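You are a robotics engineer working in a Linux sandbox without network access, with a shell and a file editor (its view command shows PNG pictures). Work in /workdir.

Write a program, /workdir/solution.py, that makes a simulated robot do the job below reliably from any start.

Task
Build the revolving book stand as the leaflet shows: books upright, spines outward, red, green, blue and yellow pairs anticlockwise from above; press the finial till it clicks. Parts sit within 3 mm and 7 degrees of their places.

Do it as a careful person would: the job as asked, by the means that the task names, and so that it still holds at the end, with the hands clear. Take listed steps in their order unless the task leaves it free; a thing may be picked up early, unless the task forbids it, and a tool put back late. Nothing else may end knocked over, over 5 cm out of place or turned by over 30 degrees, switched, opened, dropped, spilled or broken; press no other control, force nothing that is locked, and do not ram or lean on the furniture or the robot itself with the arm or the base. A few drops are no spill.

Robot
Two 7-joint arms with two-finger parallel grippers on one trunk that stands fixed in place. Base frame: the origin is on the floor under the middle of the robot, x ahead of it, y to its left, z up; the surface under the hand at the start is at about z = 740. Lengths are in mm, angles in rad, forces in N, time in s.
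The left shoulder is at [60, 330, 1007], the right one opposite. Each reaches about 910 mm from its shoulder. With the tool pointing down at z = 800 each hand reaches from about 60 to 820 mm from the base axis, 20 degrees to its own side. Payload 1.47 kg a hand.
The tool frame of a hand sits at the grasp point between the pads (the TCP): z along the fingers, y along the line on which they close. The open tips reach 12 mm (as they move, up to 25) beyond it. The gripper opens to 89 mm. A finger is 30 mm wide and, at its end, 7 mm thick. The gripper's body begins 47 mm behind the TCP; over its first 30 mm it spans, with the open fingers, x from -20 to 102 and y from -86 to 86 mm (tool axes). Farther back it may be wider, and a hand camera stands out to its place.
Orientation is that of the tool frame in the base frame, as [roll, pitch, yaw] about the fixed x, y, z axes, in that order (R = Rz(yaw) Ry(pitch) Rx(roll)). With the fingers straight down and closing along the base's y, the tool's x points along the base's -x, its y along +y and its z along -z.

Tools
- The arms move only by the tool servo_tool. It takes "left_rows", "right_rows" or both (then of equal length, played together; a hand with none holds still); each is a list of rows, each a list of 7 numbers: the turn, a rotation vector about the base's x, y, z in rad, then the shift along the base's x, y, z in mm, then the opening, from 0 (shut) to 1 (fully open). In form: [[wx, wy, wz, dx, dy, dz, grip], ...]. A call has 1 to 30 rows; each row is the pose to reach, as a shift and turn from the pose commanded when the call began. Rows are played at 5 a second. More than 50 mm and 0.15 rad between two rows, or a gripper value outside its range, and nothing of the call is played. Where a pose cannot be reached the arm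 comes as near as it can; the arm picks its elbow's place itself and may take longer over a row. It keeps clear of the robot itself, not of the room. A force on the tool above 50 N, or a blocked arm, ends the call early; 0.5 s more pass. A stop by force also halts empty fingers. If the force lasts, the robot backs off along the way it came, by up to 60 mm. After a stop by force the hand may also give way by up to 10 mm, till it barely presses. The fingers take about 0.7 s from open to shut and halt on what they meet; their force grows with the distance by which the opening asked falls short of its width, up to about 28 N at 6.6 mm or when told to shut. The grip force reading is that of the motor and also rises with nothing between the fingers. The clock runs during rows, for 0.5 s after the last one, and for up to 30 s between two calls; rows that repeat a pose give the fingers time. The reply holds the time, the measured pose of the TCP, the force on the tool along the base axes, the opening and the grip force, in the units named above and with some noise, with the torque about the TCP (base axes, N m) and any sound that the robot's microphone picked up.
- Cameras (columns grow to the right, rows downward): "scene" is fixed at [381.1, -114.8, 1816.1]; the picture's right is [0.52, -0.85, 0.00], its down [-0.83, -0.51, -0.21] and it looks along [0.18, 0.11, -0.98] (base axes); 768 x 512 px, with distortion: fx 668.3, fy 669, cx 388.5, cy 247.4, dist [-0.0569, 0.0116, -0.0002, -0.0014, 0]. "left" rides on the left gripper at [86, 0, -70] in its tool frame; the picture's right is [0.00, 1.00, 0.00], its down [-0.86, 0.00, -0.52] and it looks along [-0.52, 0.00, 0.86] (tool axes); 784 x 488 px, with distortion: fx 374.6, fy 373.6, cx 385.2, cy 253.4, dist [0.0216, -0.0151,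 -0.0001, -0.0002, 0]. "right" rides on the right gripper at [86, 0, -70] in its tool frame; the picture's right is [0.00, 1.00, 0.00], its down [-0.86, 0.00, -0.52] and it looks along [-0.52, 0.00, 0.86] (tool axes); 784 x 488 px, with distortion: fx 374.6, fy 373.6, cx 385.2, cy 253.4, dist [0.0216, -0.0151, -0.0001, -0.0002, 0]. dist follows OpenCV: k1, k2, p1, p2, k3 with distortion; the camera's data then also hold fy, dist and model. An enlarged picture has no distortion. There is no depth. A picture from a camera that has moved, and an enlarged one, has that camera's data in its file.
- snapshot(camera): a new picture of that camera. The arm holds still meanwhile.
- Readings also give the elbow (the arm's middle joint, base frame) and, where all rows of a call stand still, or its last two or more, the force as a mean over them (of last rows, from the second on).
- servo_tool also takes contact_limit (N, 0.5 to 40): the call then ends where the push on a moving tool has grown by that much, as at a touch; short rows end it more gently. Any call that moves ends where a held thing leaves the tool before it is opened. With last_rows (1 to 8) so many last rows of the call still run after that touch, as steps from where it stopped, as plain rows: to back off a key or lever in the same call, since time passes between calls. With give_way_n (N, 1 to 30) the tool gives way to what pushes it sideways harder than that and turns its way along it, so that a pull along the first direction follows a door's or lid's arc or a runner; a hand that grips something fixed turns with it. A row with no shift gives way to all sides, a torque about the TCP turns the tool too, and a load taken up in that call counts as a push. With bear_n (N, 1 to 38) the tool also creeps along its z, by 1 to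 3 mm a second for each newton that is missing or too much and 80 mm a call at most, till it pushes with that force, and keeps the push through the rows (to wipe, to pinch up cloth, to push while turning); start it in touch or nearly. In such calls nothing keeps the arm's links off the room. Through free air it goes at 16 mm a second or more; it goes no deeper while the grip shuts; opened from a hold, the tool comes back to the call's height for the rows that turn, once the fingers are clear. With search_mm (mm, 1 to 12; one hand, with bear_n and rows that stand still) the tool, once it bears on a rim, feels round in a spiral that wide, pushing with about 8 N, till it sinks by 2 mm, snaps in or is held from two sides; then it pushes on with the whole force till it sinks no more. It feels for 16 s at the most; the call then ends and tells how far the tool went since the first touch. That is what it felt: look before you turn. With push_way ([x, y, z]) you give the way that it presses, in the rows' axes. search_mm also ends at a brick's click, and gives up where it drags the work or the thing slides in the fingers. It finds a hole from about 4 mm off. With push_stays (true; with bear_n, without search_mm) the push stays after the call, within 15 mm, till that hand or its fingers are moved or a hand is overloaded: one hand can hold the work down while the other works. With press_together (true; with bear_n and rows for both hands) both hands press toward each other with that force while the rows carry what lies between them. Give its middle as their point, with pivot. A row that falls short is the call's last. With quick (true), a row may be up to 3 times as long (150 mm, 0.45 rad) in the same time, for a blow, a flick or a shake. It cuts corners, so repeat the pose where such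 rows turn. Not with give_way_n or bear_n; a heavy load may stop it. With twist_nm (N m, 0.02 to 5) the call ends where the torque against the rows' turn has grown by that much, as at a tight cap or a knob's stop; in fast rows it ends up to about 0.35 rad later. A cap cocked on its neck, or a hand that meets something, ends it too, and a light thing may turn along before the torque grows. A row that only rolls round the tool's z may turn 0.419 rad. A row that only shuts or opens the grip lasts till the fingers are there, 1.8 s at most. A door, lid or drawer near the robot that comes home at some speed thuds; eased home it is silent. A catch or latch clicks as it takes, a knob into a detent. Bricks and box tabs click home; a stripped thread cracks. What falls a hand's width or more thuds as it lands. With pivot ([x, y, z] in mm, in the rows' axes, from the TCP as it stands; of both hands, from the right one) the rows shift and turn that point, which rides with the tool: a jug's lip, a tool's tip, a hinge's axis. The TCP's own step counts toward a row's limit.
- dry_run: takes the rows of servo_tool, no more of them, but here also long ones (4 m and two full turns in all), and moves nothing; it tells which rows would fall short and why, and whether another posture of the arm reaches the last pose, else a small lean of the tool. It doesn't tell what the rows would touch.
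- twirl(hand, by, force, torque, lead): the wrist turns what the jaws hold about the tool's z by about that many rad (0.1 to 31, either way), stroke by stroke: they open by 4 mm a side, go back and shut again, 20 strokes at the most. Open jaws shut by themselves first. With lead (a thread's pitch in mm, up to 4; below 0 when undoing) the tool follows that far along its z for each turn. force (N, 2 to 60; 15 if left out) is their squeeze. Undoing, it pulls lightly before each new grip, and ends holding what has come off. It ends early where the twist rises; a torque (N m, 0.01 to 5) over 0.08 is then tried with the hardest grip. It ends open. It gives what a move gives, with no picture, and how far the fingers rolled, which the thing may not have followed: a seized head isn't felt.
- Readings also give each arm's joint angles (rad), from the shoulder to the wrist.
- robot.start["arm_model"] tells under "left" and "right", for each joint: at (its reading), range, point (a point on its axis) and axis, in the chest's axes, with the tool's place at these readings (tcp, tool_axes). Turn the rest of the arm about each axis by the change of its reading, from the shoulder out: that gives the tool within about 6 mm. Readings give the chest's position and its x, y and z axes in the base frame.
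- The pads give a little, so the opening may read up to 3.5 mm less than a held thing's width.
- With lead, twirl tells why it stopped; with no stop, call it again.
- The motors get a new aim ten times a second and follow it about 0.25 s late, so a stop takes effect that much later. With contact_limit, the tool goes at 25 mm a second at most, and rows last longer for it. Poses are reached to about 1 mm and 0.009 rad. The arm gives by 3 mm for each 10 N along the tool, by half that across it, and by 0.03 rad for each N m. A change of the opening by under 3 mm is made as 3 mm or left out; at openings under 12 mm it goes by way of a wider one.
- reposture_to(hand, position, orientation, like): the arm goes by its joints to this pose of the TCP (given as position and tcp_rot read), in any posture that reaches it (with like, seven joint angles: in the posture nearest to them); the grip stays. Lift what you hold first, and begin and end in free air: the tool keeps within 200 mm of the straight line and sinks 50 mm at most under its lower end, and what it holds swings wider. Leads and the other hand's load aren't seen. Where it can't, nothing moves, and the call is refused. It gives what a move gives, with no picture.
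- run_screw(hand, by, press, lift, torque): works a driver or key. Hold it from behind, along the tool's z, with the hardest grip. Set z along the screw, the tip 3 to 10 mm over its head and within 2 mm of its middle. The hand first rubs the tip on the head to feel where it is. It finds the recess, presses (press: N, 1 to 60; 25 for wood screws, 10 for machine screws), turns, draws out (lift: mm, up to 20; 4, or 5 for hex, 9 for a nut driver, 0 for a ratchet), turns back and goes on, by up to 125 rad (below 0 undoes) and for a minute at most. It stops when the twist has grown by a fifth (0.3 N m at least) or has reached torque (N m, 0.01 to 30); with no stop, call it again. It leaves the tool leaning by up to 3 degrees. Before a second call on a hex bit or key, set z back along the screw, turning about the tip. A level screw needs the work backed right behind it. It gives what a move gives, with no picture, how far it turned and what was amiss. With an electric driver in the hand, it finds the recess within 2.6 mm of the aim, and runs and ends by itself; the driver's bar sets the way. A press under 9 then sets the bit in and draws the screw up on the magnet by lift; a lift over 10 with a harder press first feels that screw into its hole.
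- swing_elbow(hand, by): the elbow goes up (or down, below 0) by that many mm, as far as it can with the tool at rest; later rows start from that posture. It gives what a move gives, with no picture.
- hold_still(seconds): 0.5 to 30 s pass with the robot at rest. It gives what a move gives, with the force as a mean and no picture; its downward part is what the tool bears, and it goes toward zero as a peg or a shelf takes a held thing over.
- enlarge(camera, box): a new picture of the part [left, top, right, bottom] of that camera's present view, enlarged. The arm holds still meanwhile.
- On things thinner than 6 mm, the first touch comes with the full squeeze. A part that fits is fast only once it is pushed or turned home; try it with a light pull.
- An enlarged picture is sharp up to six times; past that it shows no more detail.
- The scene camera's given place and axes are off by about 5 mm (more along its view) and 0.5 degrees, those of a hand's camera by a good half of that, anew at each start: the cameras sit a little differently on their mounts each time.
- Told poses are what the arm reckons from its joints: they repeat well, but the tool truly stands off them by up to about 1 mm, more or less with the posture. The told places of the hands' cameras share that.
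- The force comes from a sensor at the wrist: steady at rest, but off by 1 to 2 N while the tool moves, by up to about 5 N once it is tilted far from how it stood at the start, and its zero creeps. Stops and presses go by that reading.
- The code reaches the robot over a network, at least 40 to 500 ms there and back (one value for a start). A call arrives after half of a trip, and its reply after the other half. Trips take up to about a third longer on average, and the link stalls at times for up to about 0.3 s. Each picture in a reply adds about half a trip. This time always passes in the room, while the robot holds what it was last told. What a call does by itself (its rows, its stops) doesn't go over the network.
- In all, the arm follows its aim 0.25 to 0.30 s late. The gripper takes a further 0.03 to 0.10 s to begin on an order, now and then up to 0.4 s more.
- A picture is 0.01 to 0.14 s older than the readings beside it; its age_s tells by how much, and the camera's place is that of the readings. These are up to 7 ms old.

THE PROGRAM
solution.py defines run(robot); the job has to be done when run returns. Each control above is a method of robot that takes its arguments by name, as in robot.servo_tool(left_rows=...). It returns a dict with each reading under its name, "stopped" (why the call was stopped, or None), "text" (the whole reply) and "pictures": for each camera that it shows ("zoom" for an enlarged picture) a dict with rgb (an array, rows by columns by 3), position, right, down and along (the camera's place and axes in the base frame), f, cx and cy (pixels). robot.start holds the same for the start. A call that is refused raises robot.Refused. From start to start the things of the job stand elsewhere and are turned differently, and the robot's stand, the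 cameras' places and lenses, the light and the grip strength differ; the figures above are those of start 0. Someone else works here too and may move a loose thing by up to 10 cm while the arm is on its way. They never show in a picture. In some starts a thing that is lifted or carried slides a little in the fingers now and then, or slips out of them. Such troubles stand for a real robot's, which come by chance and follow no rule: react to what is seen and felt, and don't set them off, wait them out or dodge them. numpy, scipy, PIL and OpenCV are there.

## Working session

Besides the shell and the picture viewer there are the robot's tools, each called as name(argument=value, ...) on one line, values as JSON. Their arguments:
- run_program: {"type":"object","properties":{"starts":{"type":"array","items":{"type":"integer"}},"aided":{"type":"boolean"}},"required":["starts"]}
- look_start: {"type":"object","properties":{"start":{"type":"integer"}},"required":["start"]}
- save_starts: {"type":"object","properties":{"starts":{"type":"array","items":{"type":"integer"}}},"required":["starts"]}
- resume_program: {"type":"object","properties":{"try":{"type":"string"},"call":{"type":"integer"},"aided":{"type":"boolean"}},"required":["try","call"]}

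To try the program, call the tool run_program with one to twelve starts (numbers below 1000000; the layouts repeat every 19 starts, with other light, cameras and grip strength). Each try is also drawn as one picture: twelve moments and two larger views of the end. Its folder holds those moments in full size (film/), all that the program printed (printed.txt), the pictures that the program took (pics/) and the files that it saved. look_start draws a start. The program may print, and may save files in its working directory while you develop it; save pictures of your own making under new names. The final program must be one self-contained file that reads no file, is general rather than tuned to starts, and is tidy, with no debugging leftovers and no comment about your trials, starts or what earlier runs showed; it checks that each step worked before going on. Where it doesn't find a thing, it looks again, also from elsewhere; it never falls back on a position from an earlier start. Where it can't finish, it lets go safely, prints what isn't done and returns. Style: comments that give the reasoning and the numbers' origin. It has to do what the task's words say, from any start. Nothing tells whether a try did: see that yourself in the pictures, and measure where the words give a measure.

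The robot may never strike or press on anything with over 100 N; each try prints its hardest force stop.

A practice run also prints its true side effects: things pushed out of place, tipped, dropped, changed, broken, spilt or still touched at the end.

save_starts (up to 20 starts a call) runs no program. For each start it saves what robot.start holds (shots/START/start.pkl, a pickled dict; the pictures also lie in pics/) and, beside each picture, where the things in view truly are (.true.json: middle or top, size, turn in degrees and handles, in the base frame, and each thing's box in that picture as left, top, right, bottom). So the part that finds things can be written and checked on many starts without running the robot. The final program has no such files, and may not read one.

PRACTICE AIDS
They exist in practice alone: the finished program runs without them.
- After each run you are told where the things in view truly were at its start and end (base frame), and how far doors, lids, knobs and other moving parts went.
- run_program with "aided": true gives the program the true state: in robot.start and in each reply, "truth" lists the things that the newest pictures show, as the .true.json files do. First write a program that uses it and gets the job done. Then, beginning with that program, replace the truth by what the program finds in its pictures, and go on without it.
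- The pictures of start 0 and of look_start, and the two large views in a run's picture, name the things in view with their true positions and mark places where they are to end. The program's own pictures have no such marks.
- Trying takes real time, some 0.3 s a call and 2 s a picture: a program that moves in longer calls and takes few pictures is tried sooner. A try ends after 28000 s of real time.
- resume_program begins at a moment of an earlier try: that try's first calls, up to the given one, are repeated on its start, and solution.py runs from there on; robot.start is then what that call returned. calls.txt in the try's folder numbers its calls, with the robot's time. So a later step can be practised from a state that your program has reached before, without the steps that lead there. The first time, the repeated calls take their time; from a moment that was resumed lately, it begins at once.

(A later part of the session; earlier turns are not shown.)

```bash
cd /workdir && cat src/20_hand.py src/25_grasp.py
```

```text
# ---------------------------------------------------------------------------------------------
# One arm with its gripper and camera.
# ---------------------------------------------------------------------------------------------

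# Fingertips and loads cross the table at this height, which clears the finished stand.
CROSSING = SPINDLE_TOP + 25


class Hand:
    """One arm, moved by whole poses in the base frame."""

    def __init__(self, robot, side):
        self.robot, self.side, self.sign = robot, side, 1 if side == "left" else -1
        self.mount = Pose()             # how the camera truly sits, in its told axes
        self.balance = np.ones(3)
        self.thing = self.held = None   # the load, and its pose in the tool frame
        self.grasp = self.trace = None  # how it was taken, and where its edges showed just then
        self.asked_opening = FULL_OPENING
        self.clicked = self.stuck = False
        self.read(robot.start)
        self.aim = self.pose            # rows count from the commanded pose, so it is tracked here
        self.wide = View(robot.start["pictures"][side], self)
        self.from_camera = self.wide.told.inverse() @ self.pose

    def read(self, reply):
        def value(name):
            return reply[f"{self.side}_{name}"]
        self.reply = reply
        self.note(Pose(value("position"), Rotation.from_euler("xyz", value("tcp_rot")).as_matrix()))
        self.force, self.twist = np.array(value("ft_force"), float), value("moment")[2]
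        self.opening = float(value("opening"))
        self.joints = np.array(value("joint angles"), float)
        self.clicked |= any(sound in str(reply.get("heard")) for sound in ("snap", "click"))

    def note(self, pose):
        self.pose = pose
        if self.thing:
            self.thing.pose = pose @ self.held

    def look(self, points=None):
        """A new view. The arm still settles by some 0.3 mm after a move, which the camera's place tells."""
        picture = self.picture(points)
        camera = camera_pose(picture)
        self.from_camera = self.from_camera.toward(camera.inverse() @ self.pose, 0.1)
        self.note(camera @ self.from_camera)
        return View(picture, self)

    def picture(self, points):
        """Enlarged round the given points, if there are any."""
        if points is not None:
            pixels = self.wide.project((self.wide.tool @ self.pose.inverse())(points))
            size = np.array(self.wide.size, float)
            low, high = np.clip(pixels.min(0) - 25, 0, size), np.clip(pixels.max(0) + 25, 0, size)
            half = size / 2 * max(((high - low) / size).max(), 1 / 6)
            if half[0] < 0.45 * size[0]:
                middle = np.clip((low + high) / 2, half, size - half)
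                box = np.r_[middle - half, middle + half].tolist()
                return self.robot.enlarge(camera=self.side, box=box)["pictures"]["zoom"]
        return self.robot.snapshot(camera=self.side)["pictures"][self.side]

    def bearing(self, point):
        d = point - SHOULDER[self.side]
        return np.arctan2(d[1], d[0])

    def beside(self, tool, by):
        """The pose shifted along its closing line, to the side nearer the shoulder."""
        return tool.shifted(tool.R[:, 1] * np.copysign(by, tool.R[:, 1] @ (SHOULDER[self.side] - tool.p)))

    def spare_reach(self, tool):
        """By the arm's model the wrist lies 247 mm behind the TCP and 76 mm toward the shoulder,
        and at most 649 mm from it."""
        along, way = tool.R[:, 2], tool.p - 247 * tool.R[:, 2] - SHOULDER[self.side]
        return 649 - np.hypot(way @ along, norm(np.cross(way, along)) - 76)

    def within_reach(self, tool):
        for _ in range(3):
            tool = tool.shifted(turn_z(self.bearing(tool.p))[:, 0] * min(self.spare_reach(tool) - 6, 0))
        return tool

    def wrist(self, tool=None):
        """The last joint's angle, anticlockwise from above, now or foreseen for a pose. It is zero
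        with the camera facing away from the forearm and ends at 3.05 rad either way."""
        now = self.joints[6] * self.sign
        if tool is None:
            return now
        return wrap(now + tool.yaw - self.aim.yaw - self.bearing(tool.p) + self.bearing(self.aim.p))

    def strain(self, tool):
        """How awkward a pose is. The wrist bends with ease only to point the tool away from the arm."""
        ahead, aside, _ = tool.R[:, 2] @ turn_z(self.bearing(tool.p))
        return abs(self.wrist(tool)) + 3 * abs(aside) + 6 * max(-ahead, 0)

    def room(self, points, tool, opening):
        """The least margin of a pose, up to 15 mm: to these points, the table, and the arm's limits."""
        return min(15, clearance(points, tool, opening), lowest(tool, BODY_BOXES) - TRAY,
                   self.spare_reach(tool) - 4, 50 * (2.95 - abs(self.wrist(tool))))

    def rows(self, poses):
        """Poses as rows, whose turns run on smoothly past half a revolution."""
        rows, by = [], np.zeros(3)
        for pose in poses:
            short = turn_vector(pose.R @ self.aim.R.T)
            by = short if norm(short - by) < PI else short - 2 * PI * unit(short)
            rows.append(np.r_[by.round(3), (pose.p - self.aim.p).round(1), self.asked_opening / FULL_OPENING])
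        return np.array(rows)

    def reaches(self, tool):
        """On the way to a tilted pose the wrist may pass straight and swing to its end, so the robot is asked."""
        if tool.R[2, 2] < -0.95:
            return True
        start = self.lifted(self.aim)
        rows = self.rows([start, *self.leg(start, self.lifted(tool), 220)[::-3][::-1], tool])
        return "fall short" not in self.robot.dry_run(**{f"{self.side}_rows": rows.tolist()})["text"]

    def best_of(self, rated, margin):
        """The best of some rated poses, or one up to `margin` worse if only that is in reach."""
        rated = sorted(rated, key=lambda pair: -pair[0])[:20]
        return next((tool for worth, tool in rated if worth > rated[0][0] - margin and self.reaches(tool)), rated[0][1])

    def play(self, poses, **options):
        """Plays poses as rows; True if a touch or a force stopped them."""
        while poses:
            rows, poses, start = self.rows(poses[:20]), poses[20:], self.aim
            self.read(self.robot.servo_tool(**{f"{self.side}_rows": rows.tolist()}, **options))
            by, shift, stopped = rows[-1, :3], rows[-1, 3:6], self.reply["stopped"] or ""
            if self.thing and (self.opening < self.grasp.width / 2 or "left the tool" in stopped):
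                thing, self.thing, self.aim = self.thing, None, self.pose
                raise Trouble(f"the {thing} slipped out of the fingers")
            if stopped and "contact_limit" not in options:
                self.aim = self.pose
            else:
                # After a touch the commanded pose lies on the line, as far along as the tool got.
                share = (self.pose.p - start.p) @ shift / (shift @ shift + 1e-9) if stopped else 1
                self.aim = Pose(start.p + share * shift, turn(np.clip(share, 0, 1) * by) @ start.R)
            if stopped:
                return True
        return False

    def leg(self, start, stop, speed, via=()):
        """A way in steps of one row, turning in the sense that keeps the wrist off its end."""
        by = self.wrist(stop) - self.wrist(start) + self.bearing(stop.p) - self.bearing(start.p)
        lean = turn_vector(turn_z(-by) @ stop.R @ start.R.T)
        corners = np.vstack([start.p, *via, stop.p])
        run = np.r_[0, np.linalg.norm(np.diff(corners, axis=0), axis=1).cumsum()]
        count = int(max(run[-1] / (speed / 5), np.hypot(by, norm(lean)) / 0.14)) + 1
        return [self.within_reach(Pose([np.interp(share * run[-1], run, axis) for axis in corners.T],
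                                       turn_z(share * by) @ turn(share * lean) @ start.R))
                for share in np.arange(1, count + 1) / count]

    def go(self, stop, via=(), speed=220.0, opening=None):
        """Moves through free air, by way of the points `via`. If the arm falls short it is off
        the planned way, so it feels its way over the rest."""
        if opening is not None:
            self.asked_opening = opening
        poses, force = self.leg(self.aim, stop, speed, via), self.force
        for care in ({}, {"contact_limit": 8}):
            if self.play(poses + poses[-1:], **care):
                raise Trouble(f"the {self.side} arm was stopped: {self.reply['stopped']}")
            if norm(self.pose.p - self.aim.p) < 5 and self.pose.angle_to(self.aim) < 0.04:
                # Readings scatter round the commanded pose, so leaning on them keeps the reckoning true.
                self.aim = self.aim.toward(self.pose, 0.15)
                return
            self.aim = self.pose
            if norm(self.force) > norm(force) + 8:
                raise Trouble(f"the {self.side} arm met something")
            self.ease()
            poses = self.leg(self.aim, stop, speed / 2)
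        self.stuck = True
        raise OutOfReach(f"the {self.side} arm fell short of its aim")

    def feel(self, tool, speed, limit):
        """Moves until the push has grown by `limit`; True if it did."""
        return self.play(self.leg(self.aim, tool, speed), contact_limit=limit)

    def set_opening(self, opening):
        self.asked_opening = min(opening, FULL_OPENING)
        self.play([self.aim])

    def lifted(self, tool, level=CROSSING):
        """The pose raised till fingers, camera and load are above a level."""
        low = lowest(tool, finger_boxes(18) + BODY_BOXES)
        if self.thing:
            low = min(low, self.thing.at(tool @ self.held).bottom)
        return tool.shifted(UP * max(level - low, 0))

    def rise(self, level=CROSSING):
        if self.lifted(self.aim, level).p[2] > self.aim.p[2] + 1:
            self.go(self.lifted(self.aim, level))

    def travel(self, tool, opening=None):
        """Up, across and down."""
        self.rise()
        upper, fore, bend = self.joints[[2, 4, 5]]
        if self.stuck or abs(fore) > 2.4 or (not self.thing and (abs(upper) > PI / 2 or bend < 0)):
            self.untangle()
        self.ease()
        self.go(self.lifted(tool), opening=opening)
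        self.ease()
        if tool.p[2] < self.aim.p[2] - 1:
            self.go(tool)

    def untangle(self):
        """An arm that has turned over, or whose wrist is bent backward, soon meets a joint's end.
        Near the shoulder every posture is in reach, and there is room to change it."""
        near = tool_pose(SHOULDER[self.side] + 300 * turn_z(self.bearing(self.aim.p))[:, 0], heading_of(self.aim))
        near, self.stuck = self.lifted(near, CROSSING + 50), False
        self.play(self.leg(self.aim, near, 200))
        self.aim = self.pose
        self.raise_elbow()
        self.straighten(near)

    def ease(self):
        """The elbow creeps sideways, most of all in tilted work, till some joint meets its end.
        The roll of the upper arm and of the forearm, zero with the elbow upright, tell of that."""
        upper, fore = abs(self.joints[[2, 4]])
        if (upper > 0.6 or fore > 0.3) and upper < PI / 2:
            self.raise_elbow()

    def raise_elbow(self):
        with suppress(self.robot.Refused):
            self.read(self.robot.swing_elbow(hand=self.side, by=150))

    def straighten(self, tool):
        """Goes by the joints to a pose, with the elbow upright over the arm."""
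        bearing = self.bearing(tool.p)
        like = [-self.sign * bearing, 0.0, 0.0, 2.0, 0.0, 1.0, self.sign * wrap(heading_of(tool) - bearing)]
        try:
            self.read(self.robot.reposture_to(
                hand=self.side, position=tool.p.tolist(), like=[float(a) for a in like],
                orientation=Rotation.from_matrix(tool.R).as_euler("xyz").tolist()))
            self.aim = self.pose if self.reply["stopped"] else tool
        except self.robot.Refused:
            self.go(tool)

    def hold(self, pose):
        """Notes that the load is now at this pose."""
        self.thing.pose, self.held = pose, self.pose.inverse() @ pose

    def slid(self, by):
        """Where the load would be after sliding by about so many mm. It sinks, and if it hangs to
        one side it swings down too; friction holds it as if at 19 mm from the pads' middle."""
        down = -self.pose.R[2] * (1, 0, 1)
        swing = np.cross(self.held(self.thing.shape.middle) - PADS, down) * (0, 1, 0) / 19 ** 2
        return nudged(self.pose, np.r_[down, swing] * by / (1 + 50 * norm(swing)), PADS) @ self.held

    def holding_at(self, goal):
        """The tool's pose that puts the load at `goal`."""
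        return goal @ self.held.inverse()

    def settle(self, goal, within=0.6):
        """Brings the load's underside to `goal`. The joints move in steps worth up to 1 mm, while
        the readings are good to 0.1 mm, so the aim is nudged till a step falls near enough."""
        self.go(self.holding_at(goal), speed=120)
        for _ in range(4):
            miss = at_height(goal.p - self.thing.pose.p, 0)
            if norm(miss) < within:
                break
            self.play([self.aim.shifted(0.5 * miss)])

    def lower(self, z, limit=4.0):
        """Lowers the load till it rests, which should be at the height `z`. Stops come 0.3 s late,
        so the first and last millimetres, where a touch is likely, go slowly."""
        for stop, speed, push in ((max(self.thing.pose.p[2] - 9, z + 4), 7, limit), (z + 4, 25, 2 * limit),
                                  (z - 4, 7, limit)):
            way = self.thing.pose.p[2] - stop
            if way > 1 and self.feel(self.aim.shifted(-UP * way), speed, push):
                break

    def draw_out(self, way, idle_force, idle_twist):
        """Lifts the load in short steps. Twisted by half a degree, a part binds in its rack and would
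        take the tray along, so the hand yields whenever it bears 2 N more than the part's weight."""
        start, thing = self.aim, self.thing
        for _ in range(14):
            pull, risen = self.force - idle_force, (self.aim.p - start.p) @ way
            if -pull[2] > WEIGHTS.get(thing.shape, 0.5) + 2:
                self.go(Pose(self.aim.p - min(risen, 5) * way + at_height(0.2 * pull, 0),
                             turn_z(0.004 * np.sign(self.twist - idle_twist)) @ self.aim.R))
            elif risen < 22:
                self.go(self.aim.shifted(way * (4 + risen)), speed=60)
            else:
                return
        self.feel(start, 15, WEIGHTS.get(thing.shape, 0.5) + 12)
        self.release()
        raise Trouble(f"the {thing} is stuck")

    def release(self, opening=None):
        self.thing = None
        self.set_opening(opening or self.grasp.opening)
# ---------------------------------------------------------------------------------------------
# Ways to take hold of things.
# ---------------------------------------------------------------------------------------------

# For a standing part: its width where it is gripped, the opening on the way there, and how high
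# above its underside the fingertips end.
GRIPS = {FOOT: (8, 30, 105), RING: (36, 46, 1.2), LOWER_DECK: (31, 48, 70), PARTITION: (5, 17, 63),
         POST: (13, 28, 70), BOOK: (24, 33, 52), TOP_DECK: (36, 50, 9.5), FINIAL: (22, 31, 2)}
# The ribbed fingers do not fit between book and partition. So a book is held toward its spine,
# set down too far out (its middle still 6 mm inside the deck's edge) and then pushed in.
BOOK_GRIP, BOOK_OUT = 19.5, 24.0


class Grasp(Pose):
    """A pose of the tool round a thing. `cost` marks a second choice, and `set_tilt` is the tilt
    of the hand at which the thing can be set down again. The last `by_touch` mm of the way down
    are too tight to be planned. A grasp that is `askew` may hold the thing at more than its width."""

    def __init__(self, tool, width, opening, cost=0.0, set_tilt=0.0, by_touch=0.0, askew=False):
        super().__init__(tool.p, tool.R)
        self.width, self.opening, self.cost = width, opening, cost
        self.set_tilt, self.by_touch, self.askew = set_tilt, by_touch, askew
        self.way = unit(UP - self.R[:, 1] * self.R[2, 1])    # out of the grasp, in the plane of the pads

    def find_way(self, points):
        """Whether the way out is free: 28 mm along it, then up. From under the edge of a deck it
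        has to lead back along the fingers."""
        for way in (self.way, -self.R[:, 2]):
            if all(clearance(points, self.shifted(way * min(far, 28) + UP * max(far - 28, 0)), self.opening) > 0.5
                   for far in range(14, 150, 14)):
                self.way = way
                return True
        return False


def top_grasp(thing, heading, along=0.0, higher=0.0):
    """Fingers down along a standing thing; `heading` and `along` count from its own x."""
    width, opening, tips = GRIPS[thing.shape]
    return Grasp(thing.pose @ tool_pose([along, 0, tips + higher + tip_reach(width)], heading),
                 width, opening, cost=higher)


def plain_grasps(thing):
    ways = 24 if isinstance(thing.shape, Turned) else 4 if thing.shape in (LOWER_DECK, TOP_DECK) else 2
    return [top_grasp(thing, 2 * PI * k / ways) for k in range(ways) if thing.stands]


def book_grasps(book):
    return [top_grasp(book, heading, BOOK_GRIP, higher) for heading in (0, PI) for higher in (0, 8) if book.stands]


def post_grasps(post):
    """A post cannot be stood on the table, so one that has fallen goes into its hole with the hand tilted."""
    if post.pose.R[2, 2] > 0.99:
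        return plain_grasps(post)
    grasps, tip = any_grasps(post, [(UP, 0), (-UP, 0)]), post.pose(UP * POST.size[2])
    # Of one that has keeled over in its hole, along a book and onto a partition, only the tip is
    # free. The fingers end 1.5 mm above the books, and their edges at that tip.
    level = DECK_SEAT + PLATE + BOOK.size[2] + 1.5
    if tip[2] > level + 2:
        heading = np.arctan2(*post.pose.R[1::-1, 2])
        place = at_height(tip - 15 * turn_z(heading)[:, 0], level + tip_reach(18))
        grasps += [Grasp(tool_pose(place, heading + half), 10.5, 24, cost=20, by_touch=14) for half in (0, PI)]
    return grasps


def finial_grasps(finial):
    """A lying finial is taken by its base with the bulb toward the camera, so that swinging the
    camera up stands it upright. Starting 0.26 rad backward keeps the palm off the top deck, and
    the fingers' edges end only 5.5 mm under the finial."""
    if abs(finial.pose.R[2, 2] + FINIAL_DROOP) > 0.15:
        return plain_grasps(finial)
    level = finial.pose @ Pose([0, 0, 7], turn([0, -PI / 2 - FINIAL_DROOP, 0]))
    return [Grasp(level @ tool_pose([0, 0, 0], 0.0, -0.26) @ Pose([3, 0, -20.5]), *GRIPS[FINIAL][:2])]


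def work_grasps(thing):
    """The grasps by which a part can be built in."""
    return {BOOK: book_grasps, POST: post_grasps, FINIAL: finial_grasps}.get(thing.shape, plain_grasps)(thing)


def ways_to_rest(thing):
    """Directions of a thing that may point up when it is put down, each with a cost."""
    if isinstance(thing.shape, Turned):
        lying = -np.eye(3)[0]
        return [(up, 0) for up in {RING: (UP, -UP), FINIAL: (UP, lying), POST: (lying,)}[thing.shape]]
    sideways = [(side * axis, 14) for axis in np.eye(3)[:2] for side in (1, -1)]
    return sideways + [(UP, 0), (-UP, 0 if thing.shape in SAME_UPSIDE_DOWN else 20)]


def pinch_face(shape, axis):
    """Points 1.5 mm apart, midway between the pads, where a pinch along one of its axes holds a part."""
    face = shape.middle + grid(*[[0] if k == axis else np.linspace(-size, size, int(size / 0.75) + 1)
                                 for k, size in enumerate(shape.size / 2)])
    if isinstance(shape, Turned):
        radius = np.interp(face[:, 2], *shape.profile.T)
        face = face[(np.hypot(face[:, 0], face[:, 1]) < 2.5) & (radius > radius.max() - 0.6)]
    return face


def any_grasps(thing, rests=None):
    """Ways to pinch a thing however it lies, such that it can be put down in one of `rests`.
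    Near the table the hand can tilt from 0.87 rad camera down to 1.2 rad camera up, so a pinch at one
    tilt and a release at another give the thing a quarter turn."""
    shape, grasps = thing.shape, plain_grasps(thing)
    if shape in BROAD:
        return grasps
    floor, cloud = thing.bottom + 1.2, thing.cloud
    pinches = list(enumerate(thing.pose.R.T))
    if isinstance(shape, Turned) and thing.stands:
        pinches = [(1, thing.pose.R @ turn_z(k * PI / 6)[:, 1]) for k in range(6)]
    for (axis, closing), side, tilt in itertools.product(pinches, (1, -1), (0, -0.45, 0.4, 0.75, 1.05)):
        closing, width = side * closing, shape.size[axis]
        if width > 75 or abs(closing[2]) > 0.72:
            continue
        down = unit(closing * closing[2] - UP)
        across = np.cross(closing, down)
        R = np.c_[across, closing, down] @ turn([0, tilt, 0])
        ups = [(cost, thing.pose.R @ up) for up, cost in rests or ways_to_rest(thing)]
        ways = [(cost, np.arctan2(up @ R[:, 0], -up @ R[:, 2]), up) for cost, up in ups if abs(up @ closing) < 0.01]
        ways = [(cost + 2 * abs(then - 0.15), then, up) for cost, then, up in ways if -0.87 < then < 1.2]
        if not ways:
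            continue
        cost, set_tilt, up = min(ways, key=lambda way: way[0])
        face = thing.pose(pinch_face(shape, axis))
        pads = box_corners(((-15, -width / 2 - 11, -38), (15, width / 2 + 11, 0))) @ R.T
        for along, depth in itertools.product((0, -6, 6, -12, 12, -20, 20), (7, 19, 31)):
            # The fingertips' lowest corner goes `depth` under the face's top, but not into the floor.
            tips = face.mean(0) + along * across + 15 * np.clip(2 * tilt, -1, 1) * R[:, 0]
            tips = tips + down * ((face @ down).min() + depth - ((tips + pads) @ down).max())
            tips = tips + down / down[2] * max(floor - (tips + pads)[:, 2].min(), 0)
            x, _, z = ((face - tips) @ R).T
            held = face[(abs(x) < 15) & (z < 0) & (z > -38)]
            if len(held) >= 8 and ((tips + pads) @ up).min() > (cloud @ up).min() + 0.8:
                shaky = 25 / np.sqrt(len(held)) + 0.1 * norm(held.mean(0) - thing.middle) + 2 * abs(tilt)
                grasps.append(Grasp(Pose(tips - tip_reach(width) * R[:, 2], R), width, width + 9, cost + shaky, set_tilt))
    return grasps


def askew_grasps(thing, spindle):
    """Close by the stand the wide gripper fits only side on, however a round part lies there. Such a
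    pinch turns the part or holds it askew, so it serves only to get it out into the open."""
    if thing.shape not in (POST, FINIAL) or thing.top > thing.bottom + 35 or norm(thing.middle - spindle) > 190:
        return []
    grasps, width, cloud = [], GRIPS[thing.shape][0], thing.cloud
    for along, heading, tilt, ahead in itertools.product((0, -32, 32) if thing.shape is POST else (-8, 7),
                                                         np.arange(24) * PI / 12, (-0.4, 0, 1.05), (0, -9, 9, 15)):
        place = thing.middle + along * thing.pose.R[:, 2] + ahead * turn_z(heading)[:, 0]
        tips = tool_pose(at_height(place, thing.bottom + 1.2 + 15 * abs(np.sin(tilt))), heading, tilt)
        x, y, z = tips.inverse()(cloud).T
        between = abs(y[(abs(x) < 17) & (z < 2)])
        if len(between) > 8 and between.max() < 35:
            opening = 2 * between.max() + 9
            grasps.append(Grasp(tips @ Pose([0, 0, -tip_reach(width)]), width, opening,
                                0.2 * opening + 2 * abs(tilt) + 0.7 * abs(ahead), tilt, askew=True))
    return grasps
```

```bash
cd /workdir && cat src/16_find.py
```

```text
# ---------------------------------------------------------------------------------------------
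# Finding things anywhere on the table. Colour masks are laid out as plans at the height of a
# part's top; only what truly lies at that height coincides in pictures from several places.
# ---------------------------------------------------------------------------------------------

# Points, from a book's middle, on the three sides that show its pages.
PAGES = np.vstack([grid((-18, 0, 17), (-6, 6), (-35, 35)), grid((-25,), (-6, 6), (-28, 0, 28))])


class Plan:
    """A grid over all of the table that the arms reach; rows run along x."""

    CELL, LOW, SHAPE = 1.5, np.array([190.0, -760.0]), (506, 880)

    def __init__(self, views, screens=(), area=1):
        self.views, self.area = views, area
        self.clear = [view.clear_of(screens) for view in views]

    @classmethod
    def place(cls, cells):
        return cls.LOW + cls.CELL * np.asarray(cells)

    @classmethod
    def warp(cls, view, z):
        """The map from cells at a height to a view's pixels."""
        return view.K @ view.camera.R.T @ np.c_[[0, cls.CELL, 0], [cls.CELL, 0, 0], at_height(cls.LOW, z) - view.camera.p]

    def stack(self, colour, heights):
        """For each view: where the colour shows at all these heights, and where that is in sight."""
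        least = np.array([np.min([cv2.warpPerspective(np.dstack([view.mask(colour), clear]), self.warp(view, z),
                                                      self.SHAPE[::-1], flags=cv2.INTER_LINEAR | cv2.WARP_INVERSE_MAP)
                                  for z in heights], axis=0) for view, clear in zip(self.views, self.clear)])
        return least[..., 0] * least[..., 1], least[..., 1]

    def layer(self, colour, *heights):
        """The share of the views that show the colour; what only one view covers counts less."""
        shown, seen = self.stack(colour, heights)
        return shown.sum(0) / np.maximum(seen.sum(0), 1.7)

    def match(self, terms, radius, yaws=(0.0,)):
        """The best score and yaw in each cell. A term is a layer and a function of x and y in the
        part's frame that tells where the layer should be set and where it should not."""
        half = int(radius / self.CELL)
        x, y = np.mgrid[-half:half + 1, -half:half + 1] * self.CELL
        best, best_yaw = np.full(self.SHAPE, -9.0, np.float32), np.zeros(self.SHAPE)
        for yaw in yaws:
            score, (c, s) = 0, (np.cos(yaw), np.sin(yaw))
            for layer, pattern in terms:
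                inside, outside = pattern(c * x + s * y, c * y - s * x)
                kernel = (inside / inside.sum() - outside / outside.sum()) / len(terms)
                score = score + cv2.filter2D(layer, -1, kernel.astype(np.float32), borderType=cv2.BORDER_CONSTANT)
            best_yaw[score > best] = yaw
            best = np.maximum(best, score)
        return best, best_yaw

    def peaks(self, matches, least, apart, most):
        """The best scores with their poses; `matches` holds a match for each height of rest."""
        levels = list(matches)
        scores = np.array([matches[z][0] for z in levels]) * self.area
        rows, columns = np.indices(self.SHAPE)
        found = []
        while len(found) < most and scores.max() > least:
            level, i, j = np.unravel_index(scores.argmax(), scores.shape)
            place, yaw = at_height(self.place((i, j)), levels[level]), matches[levels[level]][1][i, j]
            found.append((float(scores.max()), upright(place, yaw)))
            scores[:, np.hypot(rows - i, columns - j) < apart / self.CELL] = -9
        return found


def disc(radius, gap, rim):
    return lambda x, y: (np.hypot(x, y) < radius, abs(np.hypot(x, y) - radius - gap - rim / 2) < rim / 2)


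def oblong(half_x, half_y, gap, rim):
    def pattern(x, y):
        out = np.maximum(abs(x) - half_x, abs(y) - half_y)
        return out < 0, (out > gap) & (out < gap + rim)
    return pattern


def corner_holes(x, y):
    return disc(4, 2, 3)(abs(x) - HOLE_AT, abs(y) - HOLE_AT)


def slots(x, y):
    four = [oblong(25, 2.5, 2, 4)(a - SLOT_AT[0], b - SLOT_AT[1]) for a, b in ((x, y), (y, -x), (-x, -y), (-y, x))]
    return np.any(four, axis=0)


def find_foot(plan):
    return plan.peaks({TABLE: plan.match([(plan.layer("wood", TABLE + 10), disc(68, 4, 9))], 84)}, 0.45, 80, 2)


def find_deck(plan, thickness, levels, marks):
    matches = {}
    for z in levels:
        dark = plan.layer("dark", z + thickness)
        terms = [(plan.layer("wood", z + thickness), oblong(74, 74, 3, 6))] + [(dark, mark) for mark in marks]
        matches[z] = plan.match(terms, 118, np.radians(np.arange(-45, 45, 2.5)))
    return plan.peaks(matches, 0.22, 100, 3)


def find_lower_deck(plan):
    return find_deck(plan, PLATE, [TRAY - 3, DECK_SEAT], [corner_holes, slots])


def find_top_deck(plan):
    return find_deck(plan, TOP_PLATE, [TRAY - 3, POST_TIPS], [corner_holes])


def find_ring(plan):
    return plan.peaks({z: plan.match([(plan.layer("brass", z + RING_HEIGHT), disc(17, 3, 4))], 26)
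                       for z in (TABLE, TRAY, TABLE + FOOT_HEIGHT)}, 0.35, 25, 4)


def find_finial(plan):
    return plan.peaks({z: plan.match([(plan.layer("brass", z + 11), disc(11, 9, 5))], 27)
                       for z in (TABLE, TRAY)}, 0.25, 25, 8)


def find_partitions(plan):
    layer = plan.layer("pale", *(TRAY + np.array([15, 40, 65, 87])))
    return plan.peaks({TRAY: plan.match([(layer, oblong(25, 2.3, 3, 6))], 38, np.radians(np.arange(0, 180, 4)))},
                      0.35, 30, 6)


def find_posts(plan):
    layer = plan.layer("wood", *(TRAY + np.array([16, 35, 55, 75, 90])))
    return plan.peaks({TRAY + 2: plan.match([(layer, disc(5, 5, 6))], 18)}, 0.4, 25, 6)


def find_lying_posts(plan):
    """One that has rolled between the books shows only piecemeal, which a plan puts together.
    A tray's rim looks much the same there, so the score is kept low and the outline has to decide."""
    lying = Pose(7 * UP, turn([0, PI / 2, 0])) @ Pose(-POST.middle)
    matches = {z: plan.match([(plan.layer("walnut", z + 7), oblong(46, 5, 4, 6))], 58, np.radians(np.arange(0, 180, 5)))
               for z in (TABLE, TRAY)}
    return [(0.22 + 0.5 * score, pose @ lying) for score, pose in plan.peaks(matches, 0.2, 30, 12)]


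def find_books(plan):
    return plan.peaks({z: plan.match([(plan.layer("white", z + 69), oblong(22, 9.5, 1.5, 4))], 34,
                                     np.radians(np.arange(0, 180, 5))) for z in (TABLE, TRAY)}, 0.4, 24, 12)


def votes_map(view, colour, known, rivals, area):
    """1 where a picture shows a colour that no known thing accounts for, -1 where it does not, and
    0 where that tells nothing, as a known thing or one of the `rivals` colours may be in front."""
    on_table = cv2.warpPerspective(area, Plan.warp(view, TABLE), view.size)
    alike = {colour, "any", {"walnut": "pale"}.get(colour)}    # pale wood in shade passes for walnut
    unclaimed = view.clear_of([thing for thing in known if alike & set(thing.colours)])
    absent = 1 - np.max([view.mask(name) for name in {colour, *rivals}], axis=0)
    votes = view.mask(colour) * unclaimed * on_table - absent * view.clear_of(known)
    return np.pad(cv2.GaussianBlur(votes, (0, 0), 2)[1:-1, 1:-1], 1)


def patches(thing):
    """A thing's colours, each with points about its middle that show it, the ways these face, and
    how much it says to see that colour. Pages in shade are as grey as the tray."""
    shape = thing.shape
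    if shape is not BOOK:
        points = 0.9 * (shape.cloud[Fit.DICE.permutation(len(shape.cloud))[:50]] - shape.middle)
        return [(shape.colour, points, 0 * points, 1)]
    bound = np.vstack([grid((-21, -7, 7, 21), (-12, 12), (-31, -10, 10, 31)), grid((25,), (-8, 8), (-31, 0, 31))])
    return [(colour, points, np.trunc(points / (25, 12, 35)), worth)
            for colour, points, worth in ((thing.cover, bound, 1), ("grey", PAGES, 0.4))]


def halo_of(shape):
    """Points about a shape's middle that lie 12 mm outside it."""
    return grid(*[(-1, 0, 1)] * 3)[::2] * (shape.size / 2 + 12)


def find_fallen(thing, views, known, rivals, area):
    """Poses of a thing that may lie anyhow: it has to fill, and stay inside, its colour's patch in
    every view. Random poses are tried where the patches meet, and the best are bred on."""
    parts, dice = patches(thing), Fit.DICE
    maps = [[worth * votes_map(view, colour, known, rivals, area) for colour, _, _, worth in parts]
            for view in views]
    halo = halo_of(thing.shape)

    def votes(view, layer, points):
        u, v = np.clip(view.project(points.reshape(-1, 3)) + 0.5, 0, np.subtract(view.size, 1)).astype(int).T
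        return layer[v, u].reshape(points.shape[:-1])

    def rate(middles, turns):
        total = count = spill = 0
        for view, layers in zip(views, maps):
            eyes = np.einsum("ni,nij->nj", view.camera.p - middles, turns)
            for layer, (_, points, normals, _) in zip(layers, parts):
                facing = eyes @ normals.T >= 40 * abs(normals).sum(1)
                total += (votes(view, layer, middles[:, None] + points @ turns.transpose(0, 2, 1)) * facing).sum(1)
                count += facing.sum(1)
            spill += np.maximum(votes(view, layers[0], middles[:, None] + halo @ turns.transpose(0, 2, 1)), 0).mean(1)
        sunk = np.maximum(TABLE - middles[:, 2] - (turns[:, 2] @ parts[0][1].T).min(1), 0)
        return total / count - 0.5 * spill / len(views) - 0.02 * sunk

    cells = Plan.place(4 * np.argwhere(area[::4, ::4]))
    space = np.vstack([np.c_[cells, np.full(len(cells), TABLE + z)] for z in (4, 12, 22, 34, 47, 65, 90, 125)])
    cast = np.array([[votes(view, layer, space) for layer in layers] for view, layers in zip(views, maps)], float)
    promise = np.maximum(cast.max(1).sum(0) - 0.7, 0) ** 3 * (cast[:, 0].max(0) > 0.5)
    if not promise.any():
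        return []
    count = 6000
    squarely = Rotation.create_group("O").as_matrix()[dice.integers(24, size=count)]
    turns = turn(dice.normal(size=(count, 3)) * dice.random((count, 1)) ** 2) @ turn(
        UP * dice.uniform(0, 2 * PI, (count, 1))) @ squarely
    middles = dice.choice(space, count, p=promise / promise.sum())
    scores, found = rate(middles, turns), []
    for _ in range(30):
        middle, R = middles[scores.argmax()], turns[scores.argmax()]
        # Later picks are steered toward other places.
        scores[scores.argmax()] = -9
        scores -= 0.02 * (np.linalg.norm(middles - middle, axis=1) < 40)
        for size in (1, 1, 0.7, 0.5, 0.35, 0.25, 0.15, 0.1):
            steps = np.vstack([np.zeros(6), dice.normal(size=(100, 6))]) * size
            brood = middle + 7 * steps[:, :3], turn(0.25 * steps[:, 3:]) @ R
            rated = rate(*brood)
            middle, R = (trials[rated.argmax()] for trials in brood)
        found.append((rated.max(), Pose(middle - R @ thing.shape.middle, R)))
    kept = []
    for score, pose in sorted(found, key=lambda pair: -pair[0]):
        middle = pose(thing.shape.middle)
        if score > 0.1 and sum(norm(other(thing.shape.middle) - middle) < 100 for _, other in kept) < 10:
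            # Colour leaves the lean open by some 20 degrees, and most things end flat on a face.
            flat = nudged(pose, np.r_[0, 0, 0, thing.at(pose).slant], thing.shape.middle)
            kept += [(0.4 + 0.5 * score, pose), (0.4 + 0.5 * score, flat)]
    return kept[:24]


def shown_on(thing, name, points, views, screens):
    """The mean of a mask over those of a thing's own points that are in sight; NaN if few are."""
    shown = np.concatenate([view.shows(name, thing.pose(points), [thing, *screens]) for view in views])
    return shown.mean() if len(shown) > 5 else np.nan


def cover_of(book, views, screens):
    """A cover's face takes on the tint of its neighbours, so its edges count as much."""
    faces = grid(np.linspace(-20, 20, 9), (-11.7, 11.7), (20, 35, 45, 55, 62))
    edges = np.vstack([grid(np.linspace(-20, 20, 9), (-11.2, 11.2), (0, 70)),
                       grid((-25.1,), (-11.2, 11.2), np.linspace(5, 65, 9))])
    share, cover = max((np.nansum([shown_on(book, name, points, views, screens) for points in (faces, edges)])
                        + 0.35 * (name == book.cover), name) for name in PAIRS)
    return cover if share > 0.3 else None


def cloth_evidence(book, views, screens):
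    """The blue cloth has a book's colour and edges enough, but that colour also shows all round it
    and where the pages would be. On a book it shows at under a fifth and a half of those points."""
    return sum(np.fmax(shown_on(book, book.cover, points + BOOK.middle, views, screens) - usual, 0)
               for points, usual in ((halo_of(BOOK), 0.2), (PAGES * (1, 0.2, 1), 0.5)))


def spine_evidence(book, views, screens):
    """Above zero if the +x end is the spine: that end is bound in the covers' colour, while the
    other shows the pages. Both are sampled equally far from the pages' middle at x = -1.1.
    A book that lies flat shows its ends too slantwise to tell."""
    end = np.vstack([grid((23.6, 24.4, 25.2), np.linspace(-6, 6, 7), (69.7 if book.pose.R[2, 2] > 0 else 0.3,)),
                     grid((26.3,), np.linspace(-6, 6, 5), (5, 31, 39, 65))])
    spine, fore = (shown_on(book, book.cover, end * (side, 1, 1) - (1.1, 0, 0), views, screens) for side in (1, -1))
    return (np.nan_to_num(spine, nan=0.4) - np.nan_to_num(fore, nan=0.4)) * (1 - abs(book.pose.R[2, 1]))


def label_is_low(book, views, screens):
    """The label is 0.8 to 1.3 lighter than the spine, on the scale of the "paper" map."""
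    low, middle, high = (shown_on(book, "paper", grid((25.2,), np.linspace(-6, 6, 5), z + np.linspace(-4, 4, 4)),
                                  views, screens) for z in (18, 35, 52))
    return low > middle + 0.35 and low > high + 0.35


def lying_finial(middle, yaw):
    """The finial on its side; `middle` is on the surface."""
    return upright(middle, yaw) @ Pose([-14, 0, 12.4], turn([0, PI / 2 + FINIAL_DROOP, 0]))


def leaflet_foot(x, y):
    out = np.maximum(-x, abs(y) - 211)
    return (out < 0) & (x < 50), (out > 3) & (out < 20) & (x < 50)


class Table:
    """What stays put: the top's extent, and the leaflet's board and the two trays, each of which
    leaves an oblong gap of its own size in the felt."""

    def __init__(self, views):
        plan = Plan(views)
        felt = plan.stack("felt", [TABLE])[0].max(0)
        self.felt = np.uint8(cv2.medianBlur(felt, 5) > 0.5)
        wide = cv2.erode(np.uint8(plan.layer("felt", TABLE) > 0.5), np.ones((15, 15), np.uint8))
        hull = cv2.convexHull(cv2.findNonZero(cv2.dilate(wide, np.ones((21, 21), np.uint8))))
        self.area = cv2.fillConvexPoly(np.zeros(Plan.SHAPE, np.float32), hull, 1)
        self.fixtures, gaps, rated = [], self.area * (1 - felt), []
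        for shape in (LEAFLET, *TRAYS):
            pattern, lean = (leaflet_foot, LEAFLET_LEAN) if shape is LEAFLET else (oblong(*shape.size[:2] / 2, 3, 16), 0)
            match = plan.match([(gaps, pattern)], 242, np.radians(np.arange(-21, 22, 1.5)))
            rated += [(score, Thing(shape, pose @ Pose(R=turn([0, lean, 0]))))
                      for score, pose in plan.peaks({TABLE: match}, 0.65, 200, 3)]
        # Each also fits the others' gaps fairly well, so the best fit has the first claim.
        for _, thing in sorted(rated, key=lambda pair: -pair[0]):
            if all(other.shape is not thing.shape and norm((other.middle - thing.middle)[:2]) > 200
                   for other in self.fixtures):
                self.fixtures.append(thing)
        self.boards = [fixture for fixture in self.fixtures if fixture.shape is LEAFLET]
        self.racked = [Thing(shape, fixture.pose @ seat) for fixture in self.fixtures
                       for shape, seat in RACKED.get(fixture.shape, [])]

    def in_tray(self, place):
        return any((abs(fixture.pose.inverse()(place)) < fixture.shape.size / 2 - 10)[:2].all()
                   for fixture in self.fixtures if fixture.shape in TRAYS)

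    def spots(self, foot=None):
        """Places 6 mm apart, and how far each is from anything but bare felt. Wherever the foot has
        stood there is felt under it."""
        places = Plan.place(np.dstack(np.indices(Plan.SHAPE)))
        if foot:
            self.felt |= np.linalg.norm(places - foot.pose.p[:2], axis=2) < 75
        bare = cv2.distanceTransform(np.pad(self.felt[1:-1, 1:-1], 1), cv2.DIST_L2, 5)[::4, ::4].ravel() * Plan.CELL
        return np.c_[places[::4, ::4].reshape(-1, 2), np.full(len(bare), TABLE)], bare
```

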